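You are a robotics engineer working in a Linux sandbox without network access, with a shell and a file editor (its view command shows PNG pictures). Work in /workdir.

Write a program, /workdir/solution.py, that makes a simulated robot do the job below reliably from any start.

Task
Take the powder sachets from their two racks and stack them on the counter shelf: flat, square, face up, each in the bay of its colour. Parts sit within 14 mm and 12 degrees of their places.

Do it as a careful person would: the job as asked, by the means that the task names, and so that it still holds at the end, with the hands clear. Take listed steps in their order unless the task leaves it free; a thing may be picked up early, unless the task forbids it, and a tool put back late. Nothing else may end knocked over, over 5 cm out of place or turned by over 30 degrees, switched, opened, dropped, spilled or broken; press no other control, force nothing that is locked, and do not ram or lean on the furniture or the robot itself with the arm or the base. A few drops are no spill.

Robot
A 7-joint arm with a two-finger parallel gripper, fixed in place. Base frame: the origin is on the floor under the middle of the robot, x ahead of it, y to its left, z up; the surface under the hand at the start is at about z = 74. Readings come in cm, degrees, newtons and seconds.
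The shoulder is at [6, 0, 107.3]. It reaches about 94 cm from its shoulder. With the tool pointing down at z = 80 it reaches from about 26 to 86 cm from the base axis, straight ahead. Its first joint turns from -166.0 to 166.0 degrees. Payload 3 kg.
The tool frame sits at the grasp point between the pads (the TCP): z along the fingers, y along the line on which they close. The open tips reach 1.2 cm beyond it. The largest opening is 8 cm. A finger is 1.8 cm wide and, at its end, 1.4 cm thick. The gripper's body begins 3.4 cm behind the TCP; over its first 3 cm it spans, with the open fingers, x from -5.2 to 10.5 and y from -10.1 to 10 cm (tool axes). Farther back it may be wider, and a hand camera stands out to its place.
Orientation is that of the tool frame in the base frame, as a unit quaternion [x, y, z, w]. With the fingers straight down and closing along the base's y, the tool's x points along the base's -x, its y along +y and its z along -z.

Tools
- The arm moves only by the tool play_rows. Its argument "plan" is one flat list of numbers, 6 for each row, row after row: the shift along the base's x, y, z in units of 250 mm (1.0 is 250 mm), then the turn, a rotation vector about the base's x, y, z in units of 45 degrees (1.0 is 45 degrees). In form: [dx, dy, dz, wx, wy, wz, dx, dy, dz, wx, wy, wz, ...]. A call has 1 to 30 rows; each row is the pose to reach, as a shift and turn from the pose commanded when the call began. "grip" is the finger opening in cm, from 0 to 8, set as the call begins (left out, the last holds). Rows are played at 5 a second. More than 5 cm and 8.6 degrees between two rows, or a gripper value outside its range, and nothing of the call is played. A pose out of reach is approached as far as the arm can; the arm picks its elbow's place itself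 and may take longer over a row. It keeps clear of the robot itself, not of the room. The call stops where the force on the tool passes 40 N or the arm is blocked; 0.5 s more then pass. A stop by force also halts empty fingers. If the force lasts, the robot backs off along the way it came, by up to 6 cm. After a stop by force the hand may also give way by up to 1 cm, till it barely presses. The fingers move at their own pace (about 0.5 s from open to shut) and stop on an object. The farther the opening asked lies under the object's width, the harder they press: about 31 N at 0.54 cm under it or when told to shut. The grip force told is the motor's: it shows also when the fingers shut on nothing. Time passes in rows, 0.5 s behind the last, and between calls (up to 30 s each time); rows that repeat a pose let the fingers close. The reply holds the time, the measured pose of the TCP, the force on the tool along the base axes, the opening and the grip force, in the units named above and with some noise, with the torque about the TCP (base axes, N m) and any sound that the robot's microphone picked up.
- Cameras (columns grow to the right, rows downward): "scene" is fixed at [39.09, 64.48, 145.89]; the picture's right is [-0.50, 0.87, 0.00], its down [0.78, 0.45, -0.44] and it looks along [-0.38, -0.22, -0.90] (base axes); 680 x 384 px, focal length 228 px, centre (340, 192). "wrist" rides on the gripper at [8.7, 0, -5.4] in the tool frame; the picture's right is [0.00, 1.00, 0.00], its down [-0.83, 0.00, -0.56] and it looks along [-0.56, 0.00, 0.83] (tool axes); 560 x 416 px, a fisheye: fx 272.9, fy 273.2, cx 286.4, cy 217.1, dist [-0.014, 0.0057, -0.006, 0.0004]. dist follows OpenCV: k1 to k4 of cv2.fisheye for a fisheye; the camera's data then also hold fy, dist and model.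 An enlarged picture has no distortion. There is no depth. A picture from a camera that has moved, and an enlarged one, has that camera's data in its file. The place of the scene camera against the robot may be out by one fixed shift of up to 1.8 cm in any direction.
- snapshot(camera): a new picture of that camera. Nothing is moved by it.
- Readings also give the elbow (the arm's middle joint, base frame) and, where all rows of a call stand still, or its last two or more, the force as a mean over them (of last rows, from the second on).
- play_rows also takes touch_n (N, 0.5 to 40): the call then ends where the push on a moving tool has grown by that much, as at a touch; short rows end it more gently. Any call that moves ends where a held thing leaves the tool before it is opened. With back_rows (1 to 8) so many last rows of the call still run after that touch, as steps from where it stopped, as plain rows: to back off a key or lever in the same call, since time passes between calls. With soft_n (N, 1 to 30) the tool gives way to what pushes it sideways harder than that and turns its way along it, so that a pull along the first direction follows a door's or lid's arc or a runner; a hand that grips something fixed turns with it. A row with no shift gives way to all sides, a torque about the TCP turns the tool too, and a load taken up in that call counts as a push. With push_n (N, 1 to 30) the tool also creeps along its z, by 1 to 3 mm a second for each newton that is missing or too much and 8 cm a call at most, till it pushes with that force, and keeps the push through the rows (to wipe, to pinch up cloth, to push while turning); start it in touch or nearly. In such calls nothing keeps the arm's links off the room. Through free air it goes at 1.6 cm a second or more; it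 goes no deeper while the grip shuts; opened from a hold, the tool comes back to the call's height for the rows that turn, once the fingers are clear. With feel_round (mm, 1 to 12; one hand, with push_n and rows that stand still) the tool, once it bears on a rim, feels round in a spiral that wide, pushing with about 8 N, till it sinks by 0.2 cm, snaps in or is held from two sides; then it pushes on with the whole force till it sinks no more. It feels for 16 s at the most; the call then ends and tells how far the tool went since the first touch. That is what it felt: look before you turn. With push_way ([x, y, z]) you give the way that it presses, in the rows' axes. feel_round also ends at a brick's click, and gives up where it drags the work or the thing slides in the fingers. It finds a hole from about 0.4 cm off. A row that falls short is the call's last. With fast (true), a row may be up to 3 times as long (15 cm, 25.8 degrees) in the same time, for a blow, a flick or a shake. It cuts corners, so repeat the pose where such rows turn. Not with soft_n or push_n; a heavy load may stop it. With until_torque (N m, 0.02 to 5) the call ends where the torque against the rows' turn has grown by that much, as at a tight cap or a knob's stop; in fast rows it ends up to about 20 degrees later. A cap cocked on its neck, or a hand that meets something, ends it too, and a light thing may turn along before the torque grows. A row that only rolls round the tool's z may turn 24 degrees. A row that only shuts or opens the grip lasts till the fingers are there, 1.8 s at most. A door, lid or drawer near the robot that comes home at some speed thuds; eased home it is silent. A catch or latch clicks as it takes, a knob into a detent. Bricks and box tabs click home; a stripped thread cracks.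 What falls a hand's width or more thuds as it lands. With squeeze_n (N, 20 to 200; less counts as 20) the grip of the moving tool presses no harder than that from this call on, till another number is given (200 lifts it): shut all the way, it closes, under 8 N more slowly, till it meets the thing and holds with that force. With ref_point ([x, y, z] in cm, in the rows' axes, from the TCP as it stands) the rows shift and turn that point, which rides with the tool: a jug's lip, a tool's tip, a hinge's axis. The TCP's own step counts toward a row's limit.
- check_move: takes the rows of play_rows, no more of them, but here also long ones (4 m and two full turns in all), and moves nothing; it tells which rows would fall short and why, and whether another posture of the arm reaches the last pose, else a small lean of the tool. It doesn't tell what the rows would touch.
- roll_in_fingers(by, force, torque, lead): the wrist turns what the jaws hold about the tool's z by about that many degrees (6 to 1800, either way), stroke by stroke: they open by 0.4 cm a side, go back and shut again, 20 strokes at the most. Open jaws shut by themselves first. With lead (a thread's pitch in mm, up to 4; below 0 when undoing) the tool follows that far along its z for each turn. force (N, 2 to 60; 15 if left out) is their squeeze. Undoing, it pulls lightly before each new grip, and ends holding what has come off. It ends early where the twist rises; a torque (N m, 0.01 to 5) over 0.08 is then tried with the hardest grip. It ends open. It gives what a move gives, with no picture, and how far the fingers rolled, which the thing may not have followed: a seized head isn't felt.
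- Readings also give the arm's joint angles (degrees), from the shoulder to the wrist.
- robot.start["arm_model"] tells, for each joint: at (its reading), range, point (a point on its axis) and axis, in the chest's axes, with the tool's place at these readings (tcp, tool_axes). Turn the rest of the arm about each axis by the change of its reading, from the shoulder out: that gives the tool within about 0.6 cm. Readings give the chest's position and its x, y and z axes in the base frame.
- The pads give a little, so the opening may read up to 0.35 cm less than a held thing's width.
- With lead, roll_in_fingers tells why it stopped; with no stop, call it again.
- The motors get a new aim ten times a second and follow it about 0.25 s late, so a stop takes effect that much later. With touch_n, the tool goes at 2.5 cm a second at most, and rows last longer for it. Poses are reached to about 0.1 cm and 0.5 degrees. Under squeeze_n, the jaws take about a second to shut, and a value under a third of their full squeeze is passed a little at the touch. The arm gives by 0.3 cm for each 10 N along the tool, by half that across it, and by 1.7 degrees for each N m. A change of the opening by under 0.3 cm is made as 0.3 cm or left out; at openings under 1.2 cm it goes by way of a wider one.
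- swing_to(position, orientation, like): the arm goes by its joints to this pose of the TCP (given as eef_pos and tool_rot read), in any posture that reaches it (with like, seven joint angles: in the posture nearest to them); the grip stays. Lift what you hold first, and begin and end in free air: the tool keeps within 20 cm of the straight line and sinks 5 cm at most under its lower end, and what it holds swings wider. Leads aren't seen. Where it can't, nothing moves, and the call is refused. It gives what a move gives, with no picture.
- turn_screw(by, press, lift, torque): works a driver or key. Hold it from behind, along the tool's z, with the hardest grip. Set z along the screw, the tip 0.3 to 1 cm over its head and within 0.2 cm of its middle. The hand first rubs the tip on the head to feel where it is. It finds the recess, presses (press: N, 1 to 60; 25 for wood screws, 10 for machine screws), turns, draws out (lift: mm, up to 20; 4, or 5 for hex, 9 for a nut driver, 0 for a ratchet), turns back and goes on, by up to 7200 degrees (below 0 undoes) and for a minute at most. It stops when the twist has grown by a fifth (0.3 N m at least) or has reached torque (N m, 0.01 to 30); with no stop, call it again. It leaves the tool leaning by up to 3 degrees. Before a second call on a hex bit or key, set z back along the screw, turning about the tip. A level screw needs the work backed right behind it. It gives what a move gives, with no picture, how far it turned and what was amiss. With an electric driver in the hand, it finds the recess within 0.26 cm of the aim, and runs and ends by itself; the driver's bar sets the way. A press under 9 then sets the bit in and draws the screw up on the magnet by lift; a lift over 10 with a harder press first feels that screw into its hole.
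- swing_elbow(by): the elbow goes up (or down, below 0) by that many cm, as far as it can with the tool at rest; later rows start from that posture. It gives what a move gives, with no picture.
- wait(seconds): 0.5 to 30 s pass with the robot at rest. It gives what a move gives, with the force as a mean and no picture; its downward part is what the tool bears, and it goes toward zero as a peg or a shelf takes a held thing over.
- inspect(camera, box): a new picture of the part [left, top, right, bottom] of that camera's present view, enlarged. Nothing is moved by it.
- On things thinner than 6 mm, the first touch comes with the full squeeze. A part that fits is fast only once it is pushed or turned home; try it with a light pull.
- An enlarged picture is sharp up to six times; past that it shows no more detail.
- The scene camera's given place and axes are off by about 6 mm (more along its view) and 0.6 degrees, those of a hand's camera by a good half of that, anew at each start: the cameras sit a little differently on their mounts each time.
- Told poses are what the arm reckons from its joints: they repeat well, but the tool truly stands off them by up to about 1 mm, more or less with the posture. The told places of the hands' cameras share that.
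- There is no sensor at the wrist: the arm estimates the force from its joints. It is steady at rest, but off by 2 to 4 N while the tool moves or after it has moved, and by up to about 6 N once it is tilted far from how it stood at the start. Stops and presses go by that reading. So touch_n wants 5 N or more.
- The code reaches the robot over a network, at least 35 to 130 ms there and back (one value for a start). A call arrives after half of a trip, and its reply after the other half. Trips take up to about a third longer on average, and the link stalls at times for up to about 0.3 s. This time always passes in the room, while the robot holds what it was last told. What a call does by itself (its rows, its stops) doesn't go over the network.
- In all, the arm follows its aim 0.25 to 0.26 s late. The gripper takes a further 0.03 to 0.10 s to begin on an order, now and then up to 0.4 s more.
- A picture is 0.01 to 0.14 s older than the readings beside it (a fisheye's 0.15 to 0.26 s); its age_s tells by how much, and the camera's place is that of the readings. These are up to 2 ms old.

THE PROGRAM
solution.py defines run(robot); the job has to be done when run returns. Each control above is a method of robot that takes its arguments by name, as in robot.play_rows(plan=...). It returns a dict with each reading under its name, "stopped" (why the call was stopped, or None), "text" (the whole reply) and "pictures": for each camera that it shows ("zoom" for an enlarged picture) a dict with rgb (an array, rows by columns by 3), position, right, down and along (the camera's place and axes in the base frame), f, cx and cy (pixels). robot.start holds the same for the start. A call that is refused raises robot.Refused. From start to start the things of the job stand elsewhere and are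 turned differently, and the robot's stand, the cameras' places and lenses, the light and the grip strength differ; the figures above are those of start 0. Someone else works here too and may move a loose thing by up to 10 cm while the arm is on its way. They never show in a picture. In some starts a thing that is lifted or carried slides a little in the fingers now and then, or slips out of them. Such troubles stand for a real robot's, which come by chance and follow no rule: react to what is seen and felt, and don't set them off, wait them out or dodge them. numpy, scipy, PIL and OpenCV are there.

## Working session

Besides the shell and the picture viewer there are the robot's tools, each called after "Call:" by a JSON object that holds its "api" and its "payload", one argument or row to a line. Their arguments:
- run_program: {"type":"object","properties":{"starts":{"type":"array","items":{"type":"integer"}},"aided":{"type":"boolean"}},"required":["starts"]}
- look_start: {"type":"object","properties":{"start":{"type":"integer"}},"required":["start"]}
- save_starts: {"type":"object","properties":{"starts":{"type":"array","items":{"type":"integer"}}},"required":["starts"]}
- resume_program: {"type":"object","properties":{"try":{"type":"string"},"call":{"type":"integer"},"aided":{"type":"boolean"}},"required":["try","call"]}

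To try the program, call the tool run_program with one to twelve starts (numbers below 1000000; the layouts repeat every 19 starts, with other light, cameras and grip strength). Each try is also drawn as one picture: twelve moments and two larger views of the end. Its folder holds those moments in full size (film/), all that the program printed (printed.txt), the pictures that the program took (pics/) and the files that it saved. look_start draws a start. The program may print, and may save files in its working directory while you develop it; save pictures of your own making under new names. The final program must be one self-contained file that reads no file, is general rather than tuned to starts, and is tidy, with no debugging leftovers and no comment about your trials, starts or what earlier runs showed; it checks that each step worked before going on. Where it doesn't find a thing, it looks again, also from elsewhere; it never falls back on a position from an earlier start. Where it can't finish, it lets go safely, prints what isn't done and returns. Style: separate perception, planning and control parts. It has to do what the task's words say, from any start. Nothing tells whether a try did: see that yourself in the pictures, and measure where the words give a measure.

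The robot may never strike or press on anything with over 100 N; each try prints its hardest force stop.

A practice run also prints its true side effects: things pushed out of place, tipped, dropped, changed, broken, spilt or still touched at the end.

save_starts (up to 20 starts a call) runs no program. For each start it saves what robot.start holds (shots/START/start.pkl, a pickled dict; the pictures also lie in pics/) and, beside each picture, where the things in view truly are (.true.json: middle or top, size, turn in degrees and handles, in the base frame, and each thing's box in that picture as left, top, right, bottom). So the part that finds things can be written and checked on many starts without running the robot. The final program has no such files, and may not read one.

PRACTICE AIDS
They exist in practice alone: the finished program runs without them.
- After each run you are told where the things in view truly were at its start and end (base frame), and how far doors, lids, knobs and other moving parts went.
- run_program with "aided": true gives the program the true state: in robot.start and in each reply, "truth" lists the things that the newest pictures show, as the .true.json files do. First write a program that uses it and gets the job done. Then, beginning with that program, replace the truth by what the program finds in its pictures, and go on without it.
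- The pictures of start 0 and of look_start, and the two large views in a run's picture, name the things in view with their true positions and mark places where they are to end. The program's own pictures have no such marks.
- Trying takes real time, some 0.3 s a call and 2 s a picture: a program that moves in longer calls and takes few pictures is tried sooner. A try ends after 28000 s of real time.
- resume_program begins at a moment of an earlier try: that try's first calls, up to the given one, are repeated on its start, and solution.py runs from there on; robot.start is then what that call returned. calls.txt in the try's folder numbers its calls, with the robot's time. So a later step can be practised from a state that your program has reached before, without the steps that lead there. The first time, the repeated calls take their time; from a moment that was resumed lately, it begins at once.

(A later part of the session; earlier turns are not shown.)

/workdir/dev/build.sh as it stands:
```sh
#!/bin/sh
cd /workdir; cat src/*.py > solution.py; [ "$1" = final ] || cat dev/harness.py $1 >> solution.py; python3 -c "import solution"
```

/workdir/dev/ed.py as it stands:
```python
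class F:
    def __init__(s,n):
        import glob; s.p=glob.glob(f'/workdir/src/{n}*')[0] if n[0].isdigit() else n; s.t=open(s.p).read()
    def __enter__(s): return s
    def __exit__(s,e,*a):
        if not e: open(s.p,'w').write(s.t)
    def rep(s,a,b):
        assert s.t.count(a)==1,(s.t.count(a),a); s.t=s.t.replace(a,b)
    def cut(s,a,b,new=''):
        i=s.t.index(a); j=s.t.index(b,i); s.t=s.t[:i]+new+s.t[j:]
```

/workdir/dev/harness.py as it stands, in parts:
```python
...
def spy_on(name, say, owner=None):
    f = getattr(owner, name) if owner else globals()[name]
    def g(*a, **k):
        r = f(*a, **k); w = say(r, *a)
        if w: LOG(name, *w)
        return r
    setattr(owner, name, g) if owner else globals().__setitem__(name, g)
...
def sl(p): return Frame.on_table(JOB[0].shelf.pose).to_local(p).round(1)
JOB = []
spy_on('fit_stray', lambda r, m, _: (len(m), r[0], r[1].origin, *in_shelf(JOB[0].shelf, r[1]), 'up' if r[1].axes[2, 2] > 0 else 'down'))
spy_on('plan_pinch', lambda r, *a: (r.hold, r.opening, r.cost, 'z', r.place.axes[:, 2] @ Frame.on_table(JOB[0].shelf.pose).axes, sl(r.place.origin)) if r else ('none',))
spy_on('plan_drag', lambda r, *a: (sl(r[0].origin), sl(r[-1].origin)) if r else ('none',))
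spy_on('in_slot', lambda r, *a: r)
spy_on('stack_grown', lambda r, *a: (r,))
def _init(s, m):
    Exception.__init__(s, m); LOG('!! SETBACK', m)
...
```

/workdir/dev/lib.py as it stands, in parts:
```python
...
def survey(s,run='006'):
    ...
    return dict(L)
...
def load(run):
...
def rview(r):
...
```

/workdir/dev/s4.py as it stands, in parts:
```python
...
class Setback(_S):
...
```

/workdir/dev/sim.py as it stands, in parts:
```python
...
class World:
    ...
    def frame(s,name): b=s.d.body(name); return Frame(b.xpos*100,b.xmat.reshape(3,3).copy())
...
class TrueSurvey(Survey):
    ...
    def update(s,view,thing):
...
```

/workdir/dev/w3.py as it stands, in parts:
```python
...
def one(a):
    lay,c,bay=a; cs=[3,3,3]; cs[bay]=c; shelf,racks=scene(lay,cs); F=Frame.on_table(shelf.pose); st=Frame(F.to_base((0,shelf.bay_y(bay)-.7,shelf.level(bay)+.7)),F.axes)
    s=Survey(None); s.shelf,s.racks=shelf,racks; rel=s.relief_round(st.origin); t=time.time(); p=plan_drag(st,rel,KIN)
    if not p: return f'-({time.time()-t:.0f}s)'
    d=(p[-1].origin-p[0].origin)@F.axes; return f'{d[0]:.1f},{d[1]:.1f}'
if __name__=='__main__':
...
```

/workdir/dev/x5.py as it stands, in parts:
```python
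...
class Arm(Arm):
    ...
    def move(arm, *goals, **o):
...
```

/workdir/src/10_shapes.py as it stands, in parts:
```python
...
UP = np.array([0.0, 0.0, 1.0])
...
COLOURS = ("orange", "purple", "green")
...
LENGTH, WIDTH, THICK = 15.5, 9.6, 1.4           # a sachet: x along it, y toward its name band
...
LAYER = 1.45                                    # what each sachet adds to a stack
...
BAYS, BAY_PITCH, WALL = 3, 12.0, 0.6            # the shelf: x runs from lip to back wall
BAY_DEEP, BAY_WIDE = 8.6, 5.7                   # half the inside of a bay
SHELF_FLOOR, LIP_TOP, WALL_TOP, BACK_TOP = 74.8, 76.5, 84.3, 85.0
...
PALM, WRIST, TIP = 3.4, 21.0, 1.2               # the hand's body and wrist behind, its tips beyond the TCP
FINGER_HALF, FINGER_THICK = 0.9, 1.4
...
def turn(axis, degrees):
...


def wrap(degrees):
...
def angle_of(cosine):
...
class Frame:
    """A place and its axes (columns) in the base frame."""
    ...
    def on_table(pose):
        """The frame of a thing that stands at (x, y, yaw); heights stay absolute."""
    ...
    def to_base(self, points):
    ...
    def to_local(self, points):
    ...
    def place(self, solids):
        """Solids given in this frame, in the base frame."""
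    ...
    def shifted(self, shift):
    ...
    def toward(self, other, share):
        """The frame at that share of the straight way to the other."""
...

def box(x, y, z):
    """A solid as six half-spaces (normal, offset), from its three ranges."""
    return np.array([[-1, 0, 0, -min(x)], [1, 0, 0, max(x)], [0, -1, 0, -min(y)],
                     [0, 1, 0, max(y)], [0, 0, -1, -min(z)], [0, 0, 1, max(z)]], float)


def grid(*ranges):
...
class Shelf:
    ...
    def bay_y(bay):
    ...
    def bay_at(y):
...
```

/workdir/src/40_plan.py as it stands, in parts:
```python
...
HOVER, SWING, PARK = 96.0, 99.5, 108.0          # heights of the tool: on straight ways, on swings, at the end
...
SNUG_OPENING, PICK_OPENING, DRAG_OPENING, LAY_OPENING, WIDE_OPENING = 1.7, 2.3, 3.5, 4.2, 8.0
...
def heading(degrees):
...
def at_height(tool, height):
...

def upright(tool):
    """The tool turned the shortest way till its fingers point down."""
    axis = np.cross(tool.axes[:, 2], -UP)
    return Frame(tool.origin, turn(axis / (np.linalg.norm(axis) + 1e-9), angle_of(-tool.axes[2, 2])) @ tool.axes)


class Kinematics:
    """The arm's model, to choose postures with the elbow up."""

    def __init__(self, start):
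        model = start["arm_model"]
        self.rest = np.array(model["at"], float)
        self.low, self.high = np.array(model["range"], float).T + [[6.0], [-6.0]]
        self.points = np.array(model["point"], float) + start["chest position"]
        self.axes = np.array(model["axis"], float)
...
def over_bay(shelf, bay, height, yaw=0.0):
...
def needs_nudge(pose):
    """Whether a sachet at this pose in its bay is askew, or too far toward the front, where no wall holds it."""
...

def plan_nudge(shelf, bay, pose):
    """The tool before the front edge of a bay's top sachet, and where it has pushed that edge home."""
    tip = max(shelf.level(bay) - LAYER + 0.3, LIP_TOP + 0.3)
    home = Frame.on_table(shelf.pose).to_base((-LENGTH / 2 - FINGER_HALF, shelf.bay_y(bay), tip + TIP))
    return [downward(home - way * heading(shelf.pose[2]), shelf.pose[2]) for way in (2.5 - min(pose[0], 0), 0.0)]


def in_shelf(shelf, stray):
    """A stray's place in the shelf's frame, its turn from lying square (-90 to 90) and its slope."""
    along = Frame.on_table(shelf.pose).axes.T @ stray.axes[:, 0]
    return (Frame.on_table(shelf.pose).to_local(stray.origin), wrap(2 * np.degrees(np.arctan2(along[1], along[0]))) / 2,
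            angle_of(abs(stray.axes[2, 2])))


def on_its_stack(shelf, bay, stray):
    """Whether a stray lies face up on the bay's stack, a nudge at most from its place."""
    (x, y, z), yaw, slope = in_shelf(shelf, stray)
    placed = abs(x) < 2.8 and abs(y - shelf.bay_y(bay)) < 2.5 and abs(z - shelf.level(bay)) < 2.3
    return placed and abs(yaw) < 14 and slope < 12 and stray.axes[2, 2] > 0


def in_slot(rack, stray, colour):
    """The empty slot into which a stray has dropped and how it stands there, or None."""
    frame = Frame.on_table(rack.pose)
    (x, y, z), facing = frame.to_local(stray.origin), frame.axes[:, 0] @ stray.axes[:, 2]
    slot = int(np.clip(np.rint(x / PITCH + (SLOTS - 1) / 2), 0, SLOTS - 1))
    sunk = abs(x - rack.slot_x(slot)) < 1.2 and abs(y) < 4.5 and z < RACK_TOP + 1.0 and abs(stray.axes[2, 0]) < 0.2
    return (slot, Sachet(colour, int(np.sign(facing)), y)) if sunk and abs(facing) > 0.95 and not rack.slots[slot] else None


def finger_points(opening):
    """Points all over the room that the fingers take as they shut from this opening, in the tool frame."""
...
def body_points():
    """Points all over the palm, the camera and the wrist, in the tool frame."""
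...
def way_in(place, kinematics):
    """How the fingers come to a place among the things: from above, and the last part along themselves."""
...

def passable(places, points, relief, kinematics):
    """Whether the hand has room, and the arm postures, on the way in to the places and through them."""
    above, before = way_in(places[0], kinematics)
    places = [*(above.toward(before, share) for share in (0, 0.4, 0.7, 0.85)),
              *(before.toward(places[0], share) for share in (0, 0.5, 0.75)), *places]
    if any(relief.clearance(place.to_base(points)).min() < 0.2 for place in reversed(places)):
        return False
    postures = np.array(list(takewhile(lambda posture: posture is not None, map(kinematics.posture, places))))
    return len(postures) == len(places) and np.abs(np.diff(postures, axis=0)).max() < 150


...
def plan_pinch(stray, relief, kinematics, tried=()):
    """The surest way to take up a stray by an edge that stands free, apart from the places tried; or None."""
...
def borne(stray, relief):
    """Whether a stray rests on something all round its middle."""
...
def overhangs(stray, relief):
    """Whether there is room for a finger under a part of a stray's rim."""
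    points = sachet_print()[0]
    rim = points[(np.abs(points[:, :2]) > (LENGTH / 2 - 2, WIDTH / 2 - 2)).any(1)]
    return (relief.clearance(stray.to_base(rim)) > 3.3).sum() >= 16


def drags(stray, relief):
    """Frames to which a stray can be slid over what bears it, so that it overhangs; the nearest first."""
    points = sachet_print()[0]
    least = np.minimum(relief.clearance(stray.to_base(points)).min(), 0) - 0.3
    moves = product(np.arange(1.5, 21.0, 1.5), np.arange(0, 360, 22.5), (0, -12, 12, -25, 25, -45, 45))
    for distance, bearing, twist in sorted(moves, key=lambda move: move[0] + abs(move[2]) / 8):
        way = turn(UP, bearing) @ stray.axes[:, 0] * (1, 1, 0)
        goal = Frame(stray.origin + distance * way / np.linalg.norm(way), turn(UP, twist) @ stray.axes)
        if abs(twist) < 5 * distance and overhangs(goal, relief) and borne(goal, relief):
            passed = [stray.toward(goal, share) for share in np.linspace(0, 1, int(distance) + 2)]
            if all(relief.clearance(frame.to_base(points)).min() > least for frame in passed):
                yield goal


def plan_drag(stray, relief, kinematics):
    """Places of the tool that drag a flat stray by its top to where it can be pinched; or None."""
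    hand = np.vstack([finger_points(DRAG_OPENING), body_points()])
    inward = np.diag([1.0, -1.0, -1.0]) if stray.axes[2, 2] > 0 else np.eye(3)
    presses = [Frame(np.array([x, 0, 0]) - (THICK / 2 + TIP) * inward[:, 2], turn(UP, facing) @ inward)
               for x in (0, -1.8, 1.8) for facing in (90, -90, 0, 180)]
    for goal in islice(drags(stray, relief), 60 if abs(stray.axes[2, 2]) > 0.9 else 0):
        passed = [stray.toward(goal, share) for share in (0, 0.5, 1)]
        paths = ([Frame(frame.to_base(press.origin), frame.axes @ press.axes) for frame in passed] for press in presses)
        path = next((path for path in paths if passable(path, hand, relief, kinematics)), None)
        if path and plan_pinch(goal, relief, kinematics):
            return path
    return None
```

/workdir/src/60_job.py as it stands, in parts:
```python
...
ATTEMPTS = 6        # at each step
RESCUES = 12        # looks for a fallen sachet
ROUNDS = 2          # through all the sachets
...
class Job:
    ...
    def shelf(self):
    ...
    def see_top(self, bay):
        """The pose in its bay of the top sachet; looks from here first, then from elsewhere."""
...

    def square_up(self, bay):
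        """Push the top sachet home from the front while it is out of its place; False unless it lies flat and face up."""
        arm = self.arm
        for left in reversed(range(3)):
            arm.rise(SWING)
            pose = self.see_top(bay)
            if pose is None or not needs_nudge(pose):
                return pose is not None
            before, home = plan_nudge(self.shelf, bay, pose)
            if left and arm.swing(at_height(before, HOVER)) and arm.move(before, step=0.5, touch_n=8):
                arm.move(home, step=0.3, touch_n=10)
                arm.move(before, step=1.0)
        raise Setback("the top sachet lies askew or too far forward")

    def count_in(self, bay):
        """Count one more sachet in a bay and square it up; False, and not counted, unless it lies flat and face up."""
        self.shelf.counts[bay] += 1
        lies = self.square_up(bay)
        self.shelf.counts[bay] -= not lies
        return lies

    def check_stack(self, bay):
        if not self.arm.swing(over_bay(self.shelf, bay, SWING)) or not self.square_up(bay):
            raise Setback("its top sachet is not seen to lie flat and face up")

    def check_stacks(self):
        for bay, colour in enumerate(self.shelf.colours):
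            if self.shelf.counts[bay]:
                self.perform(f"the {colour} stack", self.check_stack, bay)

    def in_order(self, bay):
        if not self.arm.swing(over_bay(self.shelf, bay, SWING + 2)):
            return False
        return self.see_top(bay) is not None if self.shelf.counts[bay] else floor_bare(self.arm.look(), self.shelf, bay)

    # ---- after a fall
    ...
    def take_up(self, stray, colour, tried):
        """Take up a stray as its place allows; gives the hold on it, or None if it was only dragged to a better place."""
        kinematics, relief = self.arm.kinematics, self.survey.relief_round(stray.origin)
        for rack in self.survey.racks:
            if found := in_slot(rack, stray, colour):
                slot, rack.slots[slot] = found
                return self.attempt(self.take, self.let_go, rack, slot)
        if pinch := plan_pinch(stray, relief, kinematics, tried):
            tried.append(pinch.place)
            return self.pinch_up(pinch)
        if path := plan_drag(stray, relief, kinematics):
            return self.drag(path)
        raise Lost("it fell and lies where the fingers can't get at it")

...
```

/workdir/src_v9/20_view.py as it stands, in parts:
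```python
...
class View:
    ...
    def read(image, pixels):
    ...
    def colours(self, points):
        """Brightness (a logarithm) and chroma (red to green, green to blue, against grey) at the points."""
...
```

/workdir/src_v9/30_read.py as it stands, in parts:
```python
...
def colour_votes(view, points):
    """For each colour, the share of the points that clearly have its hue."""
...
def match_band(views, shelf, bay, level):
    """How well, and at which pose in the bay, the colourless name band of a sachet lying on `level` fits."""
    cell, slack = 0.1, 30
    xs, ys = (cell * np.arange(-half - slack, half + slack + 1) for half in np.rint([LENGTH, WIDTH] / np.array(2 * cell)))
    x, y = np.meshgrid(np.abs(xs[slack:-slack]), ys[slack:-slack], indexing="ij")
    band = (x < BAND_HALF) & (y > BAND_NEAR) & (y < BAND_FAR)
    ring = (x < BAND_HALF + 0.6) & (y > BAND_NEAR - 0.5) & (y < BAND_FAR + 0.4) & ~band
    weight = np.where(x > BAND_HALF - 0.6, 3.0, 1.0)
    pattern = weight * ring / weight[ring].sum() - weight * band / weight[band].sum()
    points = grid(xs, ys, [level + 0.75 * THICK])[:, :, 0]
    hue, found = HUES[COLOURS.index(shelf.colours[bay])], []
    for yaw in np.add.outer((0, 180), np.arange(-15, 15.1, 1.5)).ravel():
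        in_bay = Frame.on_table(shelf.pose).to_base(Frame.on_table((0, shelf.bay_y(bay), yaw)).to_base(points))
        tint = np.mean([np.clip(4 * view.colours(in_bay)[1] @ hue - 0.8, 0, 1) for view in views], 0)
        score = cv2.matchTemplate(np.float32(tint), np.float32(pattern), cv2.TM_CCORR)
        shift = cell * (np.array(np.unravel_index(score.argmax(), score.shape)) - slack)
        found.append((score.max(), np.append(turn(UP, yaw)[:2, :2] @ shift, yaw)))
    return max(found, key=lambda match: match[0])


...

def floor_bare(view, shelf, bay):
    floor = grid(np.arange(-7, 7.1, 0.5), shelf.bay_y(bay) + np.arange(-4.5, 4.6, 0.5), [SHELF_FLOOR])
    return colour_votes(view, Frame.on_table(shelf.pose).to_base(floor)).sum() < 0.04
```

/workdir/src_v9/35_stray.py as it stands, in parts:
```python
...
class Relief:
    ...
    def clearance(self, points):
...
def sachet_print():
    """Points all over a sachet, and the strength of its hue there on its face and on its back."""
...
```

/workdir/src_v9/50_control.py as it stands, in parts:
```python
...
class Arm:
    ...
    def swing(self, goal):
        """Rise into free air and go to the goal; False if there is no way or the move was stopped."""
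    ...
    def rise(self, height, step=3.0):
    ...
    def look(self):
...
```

```bash
cd /workdir && cp -r src src_v10 && cat > /tmp/e.py <<'EOF'
exec(open('dev/ed.py').read())
with F('30') as f:
    f.rep('''    cell, slack = 0.1, 30
    xs, ys = (cell * np.arange(-half - slack, half + slack + 1) for half in np.rint([LENGTH, WIDTH] / np.array(2 * cell)))
    x, y = np.meshgrid(np.abs(xs[slack:-slack]), ys[slack:-slack], indexing="ij")
''','''    cell, slack = 0.1, np.array([50, 30])
    halves = np.rint(np.array([LENGTH, WIDTH]) / 2 / cell)
    x, y = np.moveaxis(cell * grid(*(np.arange(-half, half + 1) for half in halves)), -1, 0)
    xs, ys = (cell * np.arange(-half, half + 1) for half in halves + slack)
    x = np.abs(x)
''')
    f.rep('''def floor_bare(''','''def juts_out(view, shelf, bay):
    """Whether a view from over the lip shows a sachet of a bay's stack out beyond it."""
    before = grid(-BAY_DEEP - np.arange(0.5, 1.1, 0.1), shelf.bay_y(bay) + np.arange(-4, 4.1, 0.2), [shelf.level(bay) - LAYER])
    return colour_votes(view, Frame.on_table(shelf.pose).to_base(before))[COLOURS.index(shelf.colours[bay])] > 0.4


def floor_bare(''')
with F('40') as f:
    f.cut('def upright(tool):','class Kinematics','''def upright(frame):
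    """The frame turned the shortest way till its z is vertical."""
    axis = np.cross(frame.axes[:, 2], UP * np.sign(frame.axes[2, 2]))
    return Frame(frame.origin, turn(axis / (np.linalg.norm(axis) + 1e-9), slope_of(frame)) @ frame.axes)


''')
    f.cut('def plan_nudge(','def in_shelf(','''def plan_nudge(shelf, bay, layers, run_up):
    """The tool before the front edges of a stack's top layers, and where it has pushed them home.

    Both fingers push, which squares a sachet too; but one alone, if the palm has to keep inside the bay.
    """
    tip = max(shelf.level(bay) - layers * LAYER, LIP_TOP) + 0.3
    if tip + TIP + PALM > max(map(shelf.level, range(BAYS))) + 0.3:
        lead, yaw = FINGER_HALF, 0.0
    else:
        lead, yaw = LAY_OPENING / 2 + FINGER_THICK, np.copysign(90, shelf.bay_y(bay))
    home = over_bay(shelf, bay, tip + TIP, yaw)
    return [home.shifted(-(LENGTH / 2 + lead + way) * heading(shelf.pose[2])) for way in (run_up, 0.0)]


''')
    f.cut('def in_shelf(','def in_slot(','''def on_its_stack(shelf, bay, stray):
    """Whether a stray lies face up on the bay's stack, a nudge at most from its place."""
    x, y, z = Frame.on_table(shelf.pose).to_local(stray.origin)
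    placed = abs(x) < 2.8 and abs(y - shelf.bay_y(bay)) < 2.5 and abs(z - shelf.level(bay)) < 2.3
    square = angle_of(abs(stray.axes[:, 0] @ heading(shelf.pose[2]))) < 15
    return placed and square and slope_of(stray) < 12 and stray.axes[2, 2] > 0


def settled(stray, relief):
    """A stray that is seen to lie nearly level on something, laid exactly so."""
    level = upright(stray)
    gap = np.percentile(relief.clearance(level.to_base(sachet_print()[0])), 15) - THICK / 2
    return level.shifted(-gap * UP) if slope_of(stray) < 6 and abs(gap) < 0.6 else stray


''')
    f.cut('def drags(','XXXX' if False else '    points = sachet_print()[0]\n    least','''def drags(stray, relief, yaw):
    """Frames to which a stray can be slid over what bears it, so that it overhangs; by rising effort, given too."""
''')
    f.t=f.t[:f.t.index('    moves = product(np.arange(1.5, 21.0')]+'''    moves = product(np.arange(1.5, 21.0, 1.5), np.arange(0, 360, 22.5), (0, -12, 12, -25, 25, -45, 45))
    for effort, distance, bearing, twist in sorted((move[0] + abs(move[2]) / 8, *move) for move in moves):
        goal = Frame(stray.origin + distance * heading(yaw + bearing), turn(UP, twist) @ stray.axes)
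        if abs(twist) < 5 * distance and overhangs(goal, relief) and borne(goal, relief):
            passed = [stray.toward(goal, share) for share in np.linspace(0, 1, int(distance) + 2)]
            if all(relief.clearance(frame.to_base(points)).min() > least for frame in passed):
                yield effort, goal


def plan_drag(stray, relief, kinematics, yaw):
    """Places of the tool that drag a flat stray by its top to where it can best be pinched; or None."""
    hand = np.vstack([finger_points(DRAG_OPENING), body_points()])
    inward = np.diag([1.0, -1.0, -1.0]) if stray.axes[2, 2] > 0 else np.eye(3)
    presses = [Frame(np.array([x, 0, 0]) - (THICK / 2 + TIP) * inward[:, 2], turn(UP, facing) @ inward)
               for x in (0, -1.8, 1.8) for facing in (90, -90, 0, 180)]
    best, least, enough = None, np.inf, np.inf
    for effort, goal in islice(drags(stray, relief, yaw), 60 if slope_of(stray) < 25 else 0):
        if effort > enough:
            break
        passed = [stray.toward(goal, share) for share in (0, 0.5, 1)]
        paths = ([Frame(frame.to_base(press.origin), frame.axes @ press.axes) for frame in passed] for press in presses)
        path = next((path for path in paths if passable(path, hand, relief, kinematics)), None)
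        pinch = path and plan_pinch(goal, relief, kinematics)
        if pinch and pinch.cost + effort / 3 < least:
            best, least, enough = path, pinch.cost + effort / 3, min(enough, effort + 2.5)
    return best


'''
with F('10') as f:
    f.rep('''def box(x, y, z):''','''def slope_of(frame):
    """The angle by which a frame's z is off the vertical."""
    return angle_of(abs(frame.axes[2, 2]))


def box(x, y, z):''')
with F('60') as f:
    f.cut('    def square_up(','    def count_in(','''    def nudge(self, bay, layers, run_up):
        """Push a stack's top layers home from the front, and raise the hand over them."""
        arm, (before, home) = self.arm, plan_nudge(self.shelf, bay, layers, run_up)
        if arm.swing(at_height(before, HOVER)) and arm.move(before, step=0.5, touch_n=8, grip=LAY_OPENING):
            arm.move(home, step=0.3, touch_n=10)
            arm.move(before, step=1.0)
        arm.swing(over_bay(self.shelf, bay, SWING))

    def square_up(self, bay):
        """Nudge the top sachet while it is out of its place; False unless it lies flat and face up."""
        self.arm.rise(SWING)
        for left in reversed(range(NUDGES + 1)):
            pose = self.see_top(bay)
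            if pose is None or not needs_nudge(pose):
                return pose is not None
            if left:
                self.nudge(bay, 1, 2.5 - min(pose[0], 0))
        raise Setback("the top sachet lies askew or too far forward")

''')
    f.cut('    def check_stack(','    def check_stacks(','''    def check_stack(self, bay):
        """Look at a stack from over the lip, and push home what is out of its place."""
        self.arm.swing(over_bay(self.shelf, bay, SWING))
        for left in reversed(range(NUDGES + 1)):
            view = self.arm.look()
            if not self.survey.update(view, self.shelf) or not juts_out(view, self.shelf, bay):
                break
            if not left:
                raise Setback("a sachet juts out of it")
            self.nudge(bay, 3, 7.0)
        if not self.square_up(bay):
            raise Setback("its top sachet is not seen to lie flat and face up")

''')
    f.rep('''RESCUES = 12 ''','''NUDGES = 2          # at a sachet that is out of its place
RESCUES = 12 ''')
    f.rep('''        if pinch := plan_pinch(stray, relief, kinematics, tried):''','''        stray = settled(stray, relief)
        if pinch := plan_pinch(stray, relief, kinematics, tried):''')
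    f.rep('plan_drag(stray, relief, kinematics):','plan_drag(stray, relief, kinematics, self.shelf.pose[2]):')
with F('dev/harness.py') as f:
    f.rep('''JOB = []
''','''JOB = []
def in_shelf(shelf, stray):
    along = Frame.on_table(shelf.pose).axes.T @ stray.axes[:, 0]
    return (Frame.on_table(shelf.pose).to_local(stray.origin), wrap(2 * np.degrees(np.arctan2(along[1], along[0]))) / 2, slope_of(stray))
spy_on('juts_out', lambda r, v, s, b: (b, r))
spy_on('plan_nudge', lambda r, s, b, l, w: (b, s.counts, l, sl(r[1].origin)))
''')
EOF
python3 /tmp/e.py && dev/build.sh && head -30 dev/sim.py && grep -n "in_shelf" -r src dev/*.py | cut -c1-80
```

```text
# my own rough model of the workplace, from measured sizes; for trying plans quickly
exec(open('/workdir/dev/lib.py').read())
import mujoco, os
LAYOUTS=pickle.load(open('/workdir/dev/layouts.pkl','rb'))
START=pickle.load(open('/workdir/shots/0/start.pkl','rb')); KIN=Kinematics(START)
PAR=dict(top=.3,mu=.28,pad=.65,mass=.07,heavy=.35,imp=10,tc=.004,edge=-22.,seam=.23,wood=.05,dt=.002,zeta=1)
def quat(R): return np.roll(Rotation.from_matrix(R).as_quat(),1)
def S(v): return ' '.join(f'{x:.6f}' for x in np.ravel(v))
def gbox(x,y,z,extra=''):
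    r=np.array([x,y,z],float)/100; return f'<geom type="box" pos="{S(r.mean(1))}" size="{S(np.abs(np.diff(r))/2)}" {extra}/>'
def body(name,F,inner,free=True,extra=''): return f'<body name="{name}" pos="{S(F.origin/100)}" quat="{S(quat(F.axes))}" {extra}>{"<freejoint/>" if free else ""}{inner}</body>'
class Refused(Exception): pass
class World:
    Refused=Refused
    def __init__(s,shelf,racks,tool,stray,held=False,**par):
        P=s.P=dict(PAR,**par); s.shelf0=shelf; F=Frame.on_table(shelf.pose)
        v=[(a*7.75,b*4.8,c*P['seam']) for a in BOTH for b in BOTH for c in BOTH]+[(a*5.8,b*3.4,c*.72) for a in BOTH for b in BOTH for c in BOTH]
        s.verts=np.array(v)
        dv=[(x,y,z) for y in (-.3,.3) for x,z in ((-8.6,74.8),(-8.6,76.5),(1.7,84.3),(8.6,84.3),(8.6,74.8))]
        sach=f'<geom type="mesh" mesh="s" mass="{P["mass"]}" friction="{P["mu"]}" rgba=".9 .5 .1 1"/>'
        w=f'friction="{P["wood"]}"'; m=lambda k:f'mass="{k}" {w}'
        sh=gbox((-9.2,9.2),(-18.3,18.3),(74,74.8),m(P["heavy"]*.5))+gbox((-9.2,-8.6),(-18.3,18.3),(74.8,76.5),m(P["heavy"]*.04))+gbox((8.6,9.2),(-18.3,18.3),(74.8,85),m(P["heavy"]*.22))
        sh+=''.join(f'<geom type="mesh" mesh="d" pos="0 {y/100} 0" {m(P['heavy']*.06)}/>' for y in (-18,-6,6,18))
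        B=[body('table',F,gbox((P['edge'],60),(-150,55),(70,74),f'friction="{P["top"]}"'),False),body('shelf',F,sh)]
        for i,r in enumerate(racks):
            g=''.join(gbox(x,(-8.15,8.15),(74,79.5),w) for x in r.blocks())+gbox((-16.3,16.3),(-8.15,8.15),(74,74.5),w)
            g+=''.join(f'<geom type="mesh" mesh="s" pos="{r.slot_x(k)/100} 0 .793" xyaxes="0 1 0 0 0 1" friction="{P["mu"]}"/>' for k in r.filled())
            B.append(body(f'rack{i}',Frame.on_table(r.pose),g,False))
        rnd=np.random.default_rng(P.get('seed',0)); s.stack=[]
        for b in range(3):
dev/h7.py:10:    loc,yaw,slope=in_shelf(sh,F)
dev/harness.py:56:def in_shelf(shelf, stray):
dev/harness.py:61:spy_on('fit_stray', lambda r, m, _: (len(m), r[0], r[1].origin
dev/sim.py:109:        sh=Shelf(s.pose()); f=s.frame(name); c,yaw,slope=in_shelf
dev/w1.py:15:    (x, y, z), yaw, _ = in_shelf(shelf, stray); bay = shelf.bay_at(
dev/y1.py:5:    (x, y, z), _, _ = in_shelf(shelf, stray); bay = int(round(1 - y 
dev/y2.py:22:        (x, y, z), _, _ = in_shelf(shelf, stray)
dev/y3.py:27:        (x, y, z), _, _ = in_shelf(shelf, stray)
dev/y4.py:28:        (x, y, z), _, _ = in_shelf(shelf, stray)
```

```bash
cd /workdir && cat dev/lib.py && sed -n 30,140p dev/sim.py | cut -c1-260 && cat dev/s4.py | cut -c1-260; ls runs | tail -30 | tr '\n' ' '
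```

```text
import glob,pickle,sys,time,json
exec(''.join(open(f).read() for f in sorted(glob.glob('/workdir/src/*.py'))))
np.set_printoptions(precision=2,suppress=True,linewidth=200)
def survey(s,run='006'):
    L=pickle.load(open(f'/workdir/runs/{run}_start{s}/log.pkl','rb'))
    return dict(L)
def true_racks(s):
    t=json.load(open(f'/workdir/shots/{s%19}/pics/000_scene.true.json'))['things']
    c=np.array([x['centre'] for x in t]); out=[]
    for g in (c[:9],c[9:]):
        k=np.arange(len(g))-4; A=np.polyfit(k,g[:,:2],1)
        out.append(np.array([A[1,0],A[1,1],np.degrees(np.arctan2(A[0,1],A[0,0]))]))
    return out
def draw(view,things,sc=2):
    im=cv2.resize((255*(view.rgb[:,:,::-1]/255)**.75).astype(np.uint8),None,fx=sc,fy=sc,interpolation=cv2.INTER_CUBIC)
    for t in things:
        p=Frame.on_table(t.pose).to_base(t.edges()[0]); p=p[view.sees(p,things)]
        for u in view.project(p): cv2.circle(im,tuple(np.rint((u+.5)*sc-.5).astype(int)),1,(255,255,0),-1)
    return im
def mont(ims,cols,out='/tmp/a.png',sc=1):
    h=max(i.shape[0] for i in ims); w=max(i.shape[1] for i in ims)
    rows=(len(ims)+cols-1)//cols
    M=np.zeros((rows*h,cols*w,3),np.uint8)
    for k,i in enumerate(ims):
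        if i.ndim==2: i=np.dstack([i]*3)
        M[k//cols*h:k//cols*h+i.shape[0],k%cols*w:k%cols*w+i.shape[1]]=i
    cv2.imwrite(out,cv2.resize(M,None,fx=sc,fy=sc,interpolation=cv2.INTER_AREA) if sc!=1 else M)
def mkview(D,n,mount=np.zeros(6),gap=8):
    st=D['start']; f=lambda p:Frame(np.array(p['position'],float),np.array([p['right'],p['down'],p['along']],float).T)
    c0=f(st['pictures']['wrist']); T0=Frame(np.array(st['eef_pos']),Rotation.from_quat(st['tool_rot']).as_matrix())
    c=f(D[n]['pictures']['wrist'])
    tool=Frame(c.to_base(c0.to_local(T0.origin)),c.axes@c0.axes.T@T0.axes)
    return View(D[n]['pictures']['wrist'],tool,hand_solids(gap),mount)

def scatter(x,y,cols,size=400,rad=2):
    im=np.full((size,size,3),255,np.uint8); x=np.asarray(x);y=np.asarray(y)
    x0,x1,y0,y1=x.min(),x.max(),y.min(),y.max()
    f=lambda a,b:(int(35+(a-x0)/(x1-x0)*(size-45)),int(size-20-(b-y0)/(y1-y0)*(size-30)))
    for t in np.linspace(0,1,5):
        a=x0+t*(x1-x0); b=y0+t*(y1-y0)
        cv2.putText(im,f'{a:.2f}',(f(a,y0)[0]-15,size-4),0,.35,(0,0,0),1); cv2.putText(im,f'{b:.2f}',(0,f(x0,b)[1]+4),0,.35,(0,0,0),1)
    for a,b,c,r in zip(x,y,cols,np.broadcast_to(rad,x.shape)): cv2.circle(im,f(a,b),int(r),c,-1)
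    return im
BGR=[(0,140,255),(200,0,160),(0,170,0),(90,90,90)]

def load(run):
    f=open(glob.glob(f'/workdir/runs/{run}*/log.pkl')[0] if '/' not in run else run,'rb'); D={}
    while True:
        try: r=pickle.load(f)
        except EOFError: break
        D[r['n']]=r
    return D
def pic(r,cam=None):
    p=r['pictures'][cam or list(r['pictures'])[0]]; return dict(p,rgb=cv2.imdecode(p['rgb'],1))
def rview(r):
    s=r['state']; v=View(pic(r),Frame(np.array(s['eef_pos']),Rotation.from_quat(s['tool_rot']).as_matrix()),hand_solids(s['finger_gap']),r['mount'])
    sh=r['shelf'] and Shelf(**r['shelf'])
    racks=[Rack(x['pose'],1-2*i,[y and Sachet(*y) for y in x['slots']]) for i,x in enumerate(r['racks'])]
    return v,sh,racks
def bgr(r,g=.75): return (255*(pic(r)['rgb'][:,:,::-1]/255)**g).astype(np.uint8)

def true_rack(r,rack):
    F=Frame.on_table(rack.pose); P=[];K=[]
    for t in r['truth']:
        c=F.to_local(t['centre'])
        if 'rack' in t['name'] and np.hypot(*c[:2])<3: return np.array([*t['centre'][:2],rack.pose[2]+wrap(2*(t['yaw']+90-rack.pose[2]))/2])
        if 'powder' in t['name'] and abs(c[2]-79.3)<.15 and abs(c[1])<3 and abs(c[0])<16 and t['tilt']>80: P.append(t['centre'][:2]);K.append(round(c[0]/3.5))
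    if len(K)<3: return None
    A=np.polyfit(K,np.array(P),1); return np.array([A[1,0],A[1,1],np.degrees(np.arctan2(A[0,1],A[0,0]))])
        for b in range(3):
            for k in range(shelf.counts[b]):
                f=Frame(F.to_base((P['topx'] if 'topx' in P and b==1 and k==shelf.counts[b]-1 else rnd.normal(0,.3),shelf.bay_y(b)-.6+rnd.normal(0,.15),74.8+.72+1.44*k)),F.axes)
                free=k>=shelf.counts[b]-P.get('loose',2); s.stack.append((b,k))
                if free: B.append(body(f'k{b}{k}',f,sach))
                else: sh+=sach.replace('type=',f'pos="{S(F.to_local(f.origin)/100)}" type=')
        B[1]=body('shelf',F,sh)
        B.append(body('stray',stray,sach))
        fing=''
        for i,sg in enumerate((1,-1)):
            g=gbox((-.85,.85),(0,sg*.3),(-.6,1.26),f'mass=".01" friction="{P["pad"]} .02" condim="4" contype="2" conaffinity="1"')
            g+=gbox((-.9,.9),(sg*.08,sg*1.4),(-.6,1.2),'mass=".02" friction=".1" contype="2" conaffinity="1"')+gbox((-1,1),(sg*.1,sg*2.5),(-3.4,-.6),'mass=".02" friction=".1" contype="2" conaffinity="1"')
            fing+=f'<body name="f{i}" gravcomp="1"><joint name="f{i}" type="slide" axis="0 {sg} 0" range="0 .04" damping="40" armature=".3"/>{g}</body>'
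        hand=gbox((-3.2,3.2),(-10.1,10.1),(-10,-3.4),'mass="1" friction=".1" contype="2" conaffinity="1"')+gbox((-5.2,11.3),(-1.8,1.8),(-10.7,-5.7),'mass=".1" friction=".1" contype="2" conaffinity="1"')+fing
        B.append(body('hand',tool,hand,extra='gravcomp="1"'))
        xml=f'''<mujoco><option timestep="{P['dt']}" cone="elliptic" impratio="{P['imp']}" integrator="implicitfast"/>
<default><geom solref="{P['tc']} {P['zeta']}" solimp=".95 .99 .001"/></default>
<asset><mesh name="s" vertex="{S(np.array(v)/100)}"/><mesh name="d" vertex="{S(np.array(dv)/100)}"/></asset>
<worldbody><geom type="plane" size="3 3 1"/>{''.join(B)}</worldbody>
<equality><joint joint1="f0" joint2="f1" solref=".004 1"/></equality>
<actuator><position joint="f0" kp="6000" forcerange="-35 35"/><position joint="f1" kp="6000" forcerange="-35 35"/></actuator></mujoco>'''
        s.m=mujoco.MjModel.from_xml_string(xml); s.d=mujoco.MjData(s.m); s.hb=s.m.body('hand').id
        a=s.m.jnt_dofadr[s.m.body('hand').jntadr[0]]; s.hv=slice(a,a+6); s.m.dof_armature[a:a+3]=3; s.m.dof_armature[a+3:a+6]=.1
        s.m.dof_damping[a:a+3]=300; s.m.dof_damping[a+3:a+6]=3
        s.fq=[s.m.joint(f'f{i}').qposadr[0] for i in (0,1)]
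        s.cmd=s.aim=tool; s.want=0 if held else 8; s.open=1.4 if held else 8; s.d.qpos[s.fq]=s.open/200; s.q=KIN.posture(tool)
        s.force=np.zeros(3); s.peak=0; s.watch=None; s.drop_at=None; s.n=0
        mujoco.mj_forward(s.m,s.d)
        if held:
            s.m.opt.gravity[2]=0; s.tick(tool,8); s.m.opt.gravity[2]=-9.81
        s.tick(tool,5); s.start=dict(START,**s.reading())
    def frame(s,name): b=s.d.body(name); return Frame(b.xpos*100,b.xmat.reshape(3,3).copy())
    def pose(s,name='shelf'):
        f=s.frame(name); return np.array([*f.origin[:2],np.degrees(np.arctan2(f.axes[1,0],f.axes[0,0]))])
    def tick(s,goal,n):
        """n times 20 ms toward the goal; the aim lags"""
        c0=s.cmd; d=s.d; rv=np.radians(c0.turn_to(goal)); R0=Rotation.from_matrix(c0.axes); ns=int(round(.02/s.P['dt']))
        ap=s.aim.origin/100; aq=quat(s.aim.axes); e=np.zeros(3); q0=quat(c0.axes); loc=c0.axes.T@rv
        for k in range(n):
            p=(c0.origin+(goal.origin-c0.origin)*(k+1)/n)/100; q=q0.copy(); mujoco.mju_quatIntegrate(q,loc,(k+1)/n)
            if s.drop_at is not None and d.time>=s.drop_at: s.slipping=d.time+.35; s.drop_at=None
            want=1.8 if d.time<getattr(s,'slipping',-1) else s.want
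            s.open+=np.clip(want-s.open,-.32,.32); d.ctrl[:]=s.open/200
            for j in range(2):
                ap=ap+(p-ap)*.06; mujoco.mju_subQuat(e,q,aq); mujoco.mju_quatIntegrate(aq,e,.06)
                s.force=5000*(d.xpos[s.hb]-ap); mujoco.mju_subQuat(e,aq,d.xquat[s.hb])
                d.qfrc_applied[s.hv]=(*-s.force,*(34*e)); mujoco.mj_step(s.m,d,ns//2)
        s.cmd=goal; s.aim=Frame(ap*100,Rotation.from_quat(np.roll(aq,-1)).as_matrix())
        s.force=s.force+300*d.qvel[s.hv][:3]; s.peak=max(s.peak,np.linalg.norm(s.force))
        if s.watch: s.watch(s)
    def reading(s,stopped=None):
        t=s.frame('hand'); q=KIN.posture(t) if not s.P.get('nokin') else None
        if q is not None: s.q=q
        return {'eef_pos':t.origin,'tool_rot':Rotation.from_matrix(t.axes).as_quat(),'finger_gap':max(0,s.d.qpos[s.fq].sum()*100),'grip_force':abs(s.d.actuator_force[0]),'force':s.force,'stopped':stopped,'joint angles':s.q}
    def gripped(s): return s.want==0 and s.d.qpos[s.fq].sum()*100>.3 and s.open<.1
    def play_rows(s,plan,grip=None,touch_n=None,fast=False,squeeze_n=None,push_n=None,**kw):
        if squeeze_n: s.m.actuator_forcerange[:]=np.array([-1,1])*min(35,squeeze_n*1.1)
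        if grip is not None: s.want=grip
        c0=s.cmd; stop=None; creep=0; held=s.gripped() and abs(s.d.actuator_force[0])>8; s.n+=1
        for row in np.reshape(plan,(-1,6)):
            if push_n: creep+=np.clip(.02*(push_n+s.force@s.cmd.axes[:,2]),-.3,.3)
            goal=Frame(c0.origin+25*row[:3]+creep*c0.axes[:,2],turn(row[3:],45)@c0.axes); a=s.cmd
            parts=max(2,int(np.linalg.norm(goal.origin-a.origin)/.25+.999)) if touch_n else 2
            for k in range(parts):
                s.tick(a.toward(goal,(k+1)/parts),5)
                if np.linalg.norm(s.force)>(touch_n or 40): stop='force'
                if held and s.d.qpos[s.fq].sum()*100<.2: stop='left'
                if stop: break
            if stop: break
        if stop=='force': s.tick(s.cmd,3); s.cmd=s.aim=s.frame('hand')
        s.tick(s.cmd,30)
        return s.reading(stop)
    def swing_to(s,position,orientation,like):
        goal=Frame(np.array(position),Rotation.from_quat(orientation).as_matrix())
        if s.gripped(): s.tick(goal,150); s.tick(goal,30)
        else:
            a=s.m.jnt_qposadr[s.m.body('hand').jntadr[0]]; s.d.qpos[a:a+7]=(*goal.origin/100,*quat(goal.axes)); s.d.qvel[s.hv]=0; s.cmd=s.aim=goal; mujoco.mj_forward(s.m,s.d); s.tick(goal,3)
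        return s.reading()
    def local(s,name='stray'):
        sh=Shelf(s.pose()); f=s.frame(name); c,yaw,slope=in_shelf(sh,f); return c,yaw,slope,int(np.sign(f.axes[2,2]))
    def say(s,name='stray'):
        c,yaw,slope,up=s.local(name); return f'{c.round(1)} y{yaw:.0f} s{slope:.0f} {"up" if up>0 else "dn"}'
def scene(layout,counts,left=None):
    L=LAYOUTS[layout]; shelf=Shelf(np.array(L['shelf']['pose']),L['shelf']['colours'],list(counts))
    racks=[Rack(np.array(x['pose']),1-2*i,[Sachet(*y) for y in x['slots']]) for i,x in enumerate(L['racks'])]
    return shelf,racks
def lying(shelf,x,y,yaw,z=TABLE+.7,down=False):
    F=Frame.on_table(shelf.pose); return Frame(F.to_base((x,y,z)),F.axes@turn(UP,yaw)@turn((1,0,0),180*down))
class TrueSurvey(Survey):
    """the survey, told from the model with some noise"""
    def __init__(s,arm,w,shelf,racks,rnd): s.arm,s.w,s.shelf,s.racks,s.rnd=arm,w,shelf,racks,rnd; s.err=rnd.normal(0,(.06,.06,.1))
    def update(s,view,thing):
        if thing is s.shelf: thing.pose=s.w.pose()+s.err
        return True
    def confirm(s,thing):
        b=thing.pose; s.update(None,thing)
        if apart(b,thing.pose): raise Setback('moved')
    def approach(s,thing,place): s.arm.swing(place); s.confirm(thing)
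    def find_stray(s,colour,spot):
        s.update(None,s.shelf); f=s.w.frame('stray')
        if f.origin[2]<70: return None
        return Frame(f.origin+s.rnd.normal(0,(.2,.2,.2)),turn(s.rnd.normal(0,2.,3),1)@f.axes)
    def seek(s,bay,spot):
        r=s.find_stray(0,0)
        if r is None: raise Lost('gone')
        return r
    def stack_grown(s,bay):
        s.update(None,s.shelf)
        c,yaw,slope,up=s.w.local(); return up>0 and slope<8 and abs(yaw)<15 and abs(c[0])<3 and abs(c[1]-s.shelf.bay_y(bay))<2 and abs(c[2]-s.shelf.level(bay)-.6)<1
def make_job(w,shelf,racks,seed=0,cls=None):
    job=(cls or Job)(w); job.arm.look=lambda:None; job.survey=TrueSurvey(job.arm,w,shelf,racks,np.random.default_rng(seed)); job.in_order=job.count_in=lambda b:True; job.take=lambda r,k:(_ for _ in ()).throw(Lost('in slot: fine'))
# drops on a route, then the program's rescue, in my own model
__name__='x'; exec(open('/workdir/dev/s2.py').read()); __name__='__main__'
NOTE=[]
for nm in ('plan_pinch','plan_drag'):
    if nm in globals():
        def wrap_(f,nm=nm):
            def g(*a):
                g.depth=getattr(wrap_,'d',0); wrap_.d=g.depth+1
                try: r=f(*a)
                finally: wrap_.d-=1
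                if r and not wrap_.d: NOTE.append(dict(pinch='P',drag='drag')[nm[5:]]+(f'{np.degrees(np.arcsin(abs(r.place.axes[:,2]@a[0].axes[:,2]))):.0f}{"LS"[r.hold.span>10]}{r.hold.depth:.0f}' if hasattr(r,'cost') else ''))
                return r
            return g
        globals()[nm]=wrap_(globals()[nm])
_S=Setback
class Setback(_S):
    def __init__(s,m): super().__init__(m); NOTE.append('!'+next((v for k,v in (('come up','miss'),('way to it','met'),('too flat',''),('get at it','NOPLAN'),('found again','GONE'),('again and','AGAIN')) if k in m),m[-12:].replace(' ','_')))
def setup(name,seed,**par):
    rnd=np.random.default_rng(seed); shelf,racks,r,k,bay,face=state(rnd); F=Frame.on_table(shelf.pose)
    s=F.to_local(Frame.on_table(r.pose).to_base((r.slot_x(k),0,0))); ry=r.pose[2]-shelf.pose[2]
    y0=ry+(0 if face>0 else 180); P=rows(ROUTES[name](s[0],s[1],y0,shelf.bay_y(bay),shelf,bay,r.side))
    w=World(shelf,racks,downward((35,15,110),30),lying(shelf,40,0,0),loose=2,mu=rnd.uniform(.25,.33),seed=seed,**par)
    b=w.m.body('stray'); a=w.m.jnt_qposadr[b.jntadr[0]]; v=w.m.jnt_dofadr[b.jntadr[0]]
    t=rnd.random()*(len(P)-1); i=int(t); p=P[i]+(P[i+1]-P[i])*(t-i); vel=(P[i+1]-P[i])*5
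    R=F.axes@turn(UP,p[3])@np.array([[0,0,1],[1,0,0],[0,1,0]])@turn(rnd.normal(0,1.,3),1)
    w.d.qpos[a:a+7]=(*F.to_base((p[0],p[1],p[2]+4.8))/100,*quat(R)); w.d.qvel[v:v+6]=(*(F.axes@vel[:3]/100),*(R.T@UP*np.radians(vel[3])+rnd.normal(0,.4,3)))
    w.tick(w.cmd,100); return w,shelf,racks,bay,(len(P)-1)*.2
def rescue(a):
    name,seed,only=a; w,shelf,racks,bay,T=setup(name,seed); k=kind(w,shelf,racks); first=w.say(); NOTE.clear(); t=time.time()
    if only and k not in only: return None
    job=make_job(w,shelf,racks,seed); c0=list(shelf.counts)
    lay=job.lay; job.lay=lambda b,h:(lambda r:(NOTE.append('laid' if r else 'fell'),r)[1])(lay(b,h))
    try: job.make_good(bay); ok=True
    except (_S,Lost) as e: ok=False; NOTE.append('!'+str(e)[-14:].replace(' ','_'))
    return dict(seed=seed,kind=k,ok=ok,T=T,txt=f'{seed} {k} k{c0} b{bay} {first} -> {w.say()} F{w.peak:.0f} '+' '.join(NOTE),peak=w.peak,cpu=time.time()-t,n=len(NOTE))
if __name__=='__main__':
    name=sys.argv[1]; seeds=eval(sys.argv[2]); only=sys.argv[3].split(',') if len(sys.argv)>3 else None
    with Pool(2) as p: R=[r for r in p.imap_unordered(rescue,[(name,s,only) for s in seeds]) if r]
    R.sort(key=lambda r:(r['kind'],r['seed'])); open('/tmp/s4.txt','w').write('\n'.join(('ok   ' if r['ok'] else 'FAIL ')+r['txt'] for r in R)+'\n')
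    print(name,'lost time %.3f'%np.mean([r['T']*(not r['ok']) for r in R]),'of %.2f'%np.mean([r['T'] for r in R]),'peak',round(max(r['peak'] for r in R)),'cpu %.1f'%np.mean([r['cpu'] for r in R]),'|',*[f"{k} {sum(r['ok'] for r in R if r['kind']==k)}/{n}" for k
046_start14 046_start3 046_start4 046_start9 047_start10 048_start10 049_start10 050_start10 051_start10 052_start8 053_start11 054_start7 055_start13 056_start1 056_start11 056_start14 056_start3 056_start5 056_start8 057_start8 058_start8 059_start8 060_start1 061_start11 062_start11 063_start3 064_start12 064_start2 064_start5 064_start9 
```

```bash
cd /workdir && export OMP_NUM_THREADS=1 OPENBLAS_NUM_THREADS=1 && cat >> dev/lib.py <<'EOF'
def in_shelf(shelf, stray):
    along = Frame.on_table(shelf.pose).axes.T @ stray.axes[:, 0]
    return (Frame.on_table(shelf.pose).to_local(stray.origin), wrap(2 * np.degrees(np.arctan2(along[1], along[0]))) / 2, slope_of(stray))
EOF
cat > dev/v11.py <<'EOF'
exec(open('/workdir/dev/lib.py').read())
for d in sorted(glob.glob('/workdir/runs/064*')+glob.glob('/workdir/runs/056*')+glob.glob('/workdir/runs/061*')):
    D=load(d+'/log.pkl'); out=[];n=0
    for k,r in D.items():
        if not r['shelf'] or not r['shelf']['colours']: continue
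        sh=Shelf(**r['shelf']); F=Frame.on_table(sh.pose); c=F.to_local(r['pictures']['wrist']['position']); t=F.to_local(r['state']['eef_pos'])
        bay=sh.bay_at(c[1])
        if abs(c[0]+8.7)>1.5 or abs(c[1]-sh.bay_y(bay))>1.5 or t[2]<98.5 or not sh.counts[bay]: continue
        v,sh,racks=rview(r); n+=1
        before = grid(-BAY_DEEP - np.arange(0.5, 1.1, 0.1), sh.bay_y(bay) + np.arange(-4, 4.1, 0.2), [sh.level(bay) - LAYER])
        s=colour_votes(v,F.to_base(before))[COLOURS.index(sh.colours[bay])]
        xs=[round(F.to_local(t['centre'])[0],1) for t in r['truth'] if sh.colours[bay] in t['name'] and 'sachet' in t['name'] and abs(F.to_local(t['centre'])[1]-sh.bay_y(bay))<4]
        if s>0.02 or (xs and min(xs)<-1.2): out.append(f'#{k} c{sh.counts[bay]} {s:.2f} x{min(xs) if xs else None}')
    print(d[-12:],n,*out,sep=' | ')
EOF
python3 dev/v11.py; time python3 dev/w3.py "list(LAYOUTS)[:4]" "(2,3)" 2>&1 | tail -3
```

```text
    raise self._value
TypeError: plan_drag() missing 1 required positional argument: 'yaw'Traceback (most recent call last):
  File "/workdir/dev/v11.py", line 6, in <module>
    sh=Shelf(**r['shelf']); F=Frame.on_table(sh.pose); c=F.to_local(r['pictures']['wrist']['position']); t=F.to_local(r['state']['eef_pos'])
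TypeError: Shelf.__init__() got an unexpected keyword argument 'shoved'

real	0m2.964s
user	0m4.934s
sys	0m0.178s
```

```bash
cd /workdir && export OMP_NUM_THREADS=1 OPENBLAS_NUM_THREADS=1 && sed -i "s/        D\[r\['n'\]\]=r/        D[r['n']]=r; r['shelf'] and r['shelf'].pop('shoved',0)/" dev/lib.py && sed -i 's/p=plan_drag(st,rel,KIN)/rn=np.random.default_rng(c+bay); st=settled(Frame(st.origin+rn.normal(0,.2,3),turn(rn.normal(0,2,3),1)@st.axes),rel); p=plan_drag(st,rel,KIN,shelf.pose[2])/; s/{d\[1\]:.1f}/{d[1]:.1f} {time.time()-t:.0f}s/' dev/w3.py && python3 dev/v11.py; time python3 dev/w3.py "list(LAYOUTS)[:8]" "(1,2,3)" 2>&1 | tail -8
```

```text
s/056_start1 | 22 | #642 c3 0.98 xNone
/056_start11 | 22 | #599 c4 0.64 xNone | #682 c4 0.37 xNone | #705 c4 0.37 xNone | #732 c4 0.92 xNone | #816 c4 1.00 xNone
/056_start14 | 31
s/056_start3 | 11
s/056_start5 | 12
s/056_start8 | 20
/061_start11 | 5 | #603 c4 0.92 xNone | #653 c4 0.59 xNone | #667 c5 0.58 xNone | #677 c5 0.61 xNone
/064_start12 | 5 | #474 c2 0.88 xNone | #495 c2 0.91 xNone | #498 c2 0.57 xNone
s/064_start2 | 6 | #397 c2 0.54 xNone | #400 c2 0.79 xNone
s/064_start5 | 7 | #547 c2 0.80 xNone | #558 c2 0.99 xNone
s/064_start9 | 7 | #683 c6 0.05 xNone | #689 c6 0.90 xNone
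Still running in the background as job /tmp/bash_jobs.1000/a1bdc4ca2975 (pid 26559).
```

```bash
cd /workdir && kill -- -$(cat /tmp/bash_jobs.1000/a1bdc4ca2975/pid); export OMP_NUM_THREADS=1 OPENBLAS_NUM_THREADS=1; timeout 400 python3 dev/w3.py "list(LAYOUTS)[:6]" "(2,3)" 2>&1
```

```text
10 | [-58.  -8.] | -(1s) | -4.2,1.7 15s | -4.1,2.1 15s | -4.2,1.7 26s | -4.2,1.7 15s | -3.0,0.0 9s
11 | [-52.  17.] | -(1s) | -4.2,1.7 18s | -3.0,0.0 2s | -4.5,0.0 100s | -4.5,-0.0 22s | -2.8,1.1 4s
4 | [-46.  -4.] | -(1s) | -(1s) | -6.0,-0.4 20s | -5.5,2.3 17s | -4.2,1.7 33s | -4.5,0.0 43s
6 | [-48.   7.] | -(1s) | -5.5,-2.7 62s | -4.5,0.0 11s | -3.2,3.2 117s | -4.5,-0.0 38s | -3.0,-0.0 14s
```

```bash
cd /workdir && export OMP_NUM_THREADS=1 OPENBLAS_NUM_THREADS=1; cat > /tmp/e.py <<'EOF'
exec(open('dev/ed.py').read())
with F('40') as f:
    f.rep('slope_of(stray) < 6 and','slope_of(stray) < 9 and')
    f.cut('def passable(','    postures = np.array(list(takewhile','''def has_room(places, points, relief):
    return all(relief.clearance(place.to_base(points)).min() > 0.2 for place in places)


def passable(places, points, relief, kinematics):
    """Whether the hand has room, and the arm postures, on the way in to the places and through them."""
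    if not has_room(places, points, relief):
        return False
    above, before = way_in(places[0], kinematics)
    lead_in = [*(above.toward(before, share) for share in (0, 0.4, 0.7, 0.85)),
               *(before.toward(places[0], share) for share in (0, 0.5, 0.75))]
    if not has_room(lead_in, points, relief):
        return False
    places = lead_in + places
''')
EOF
python3 /tmp/e.py; timeout 500 python3 dev/w3.py "list(LAYOUTS)[:6]" "(2,3)" 2>&1
```

```text
10 | [-58.  -8.] | -4.2,1.7 2s | -4.2,1.7 11s | -4.1,2.1 13s | -4.2,1.7 17s | -4.2,1.7 12s | -3.0,0.0 7s
11 | [-52.  17.] | -4.4,-0.4 15s | -4.2,1.7 13s | -3.0,0.0 2s | -4.5,0.0 82s | -4.5,-0.0 19s | -2.8,1.1 3s
4 | [-46.  -4.] | -4.1,2.1 18s | -(1s) | -6.0,-0.4 16s | -5.5,2.3 13s | -4.2,1.7 27s | -4.5,0.0 37s
6 | [-48.   7.] | -4.1,2.1 19s | -5.5,-2.7 54s | -4.5,0.0 9s | -3.2,3.2 103s | -4.5,-0.0 35s | -3.0,-0.0 14s
8 | [-52.  -3.] | -4.2,1.7 13s | -4.2,4.6 47s | -4.5,-0.4 19s | -4.5,-0.0 52s | -4.2,1.7 30s | -3.0,0.0 23s
9 | [-63.  -8.] | -3.0,-0.0 1s | -4.2,1.7 9s | -4.2,1.7 4s | -4.2,1.7 12s | -4.2,1.7 11s | -3.0,-0.0 7s
```

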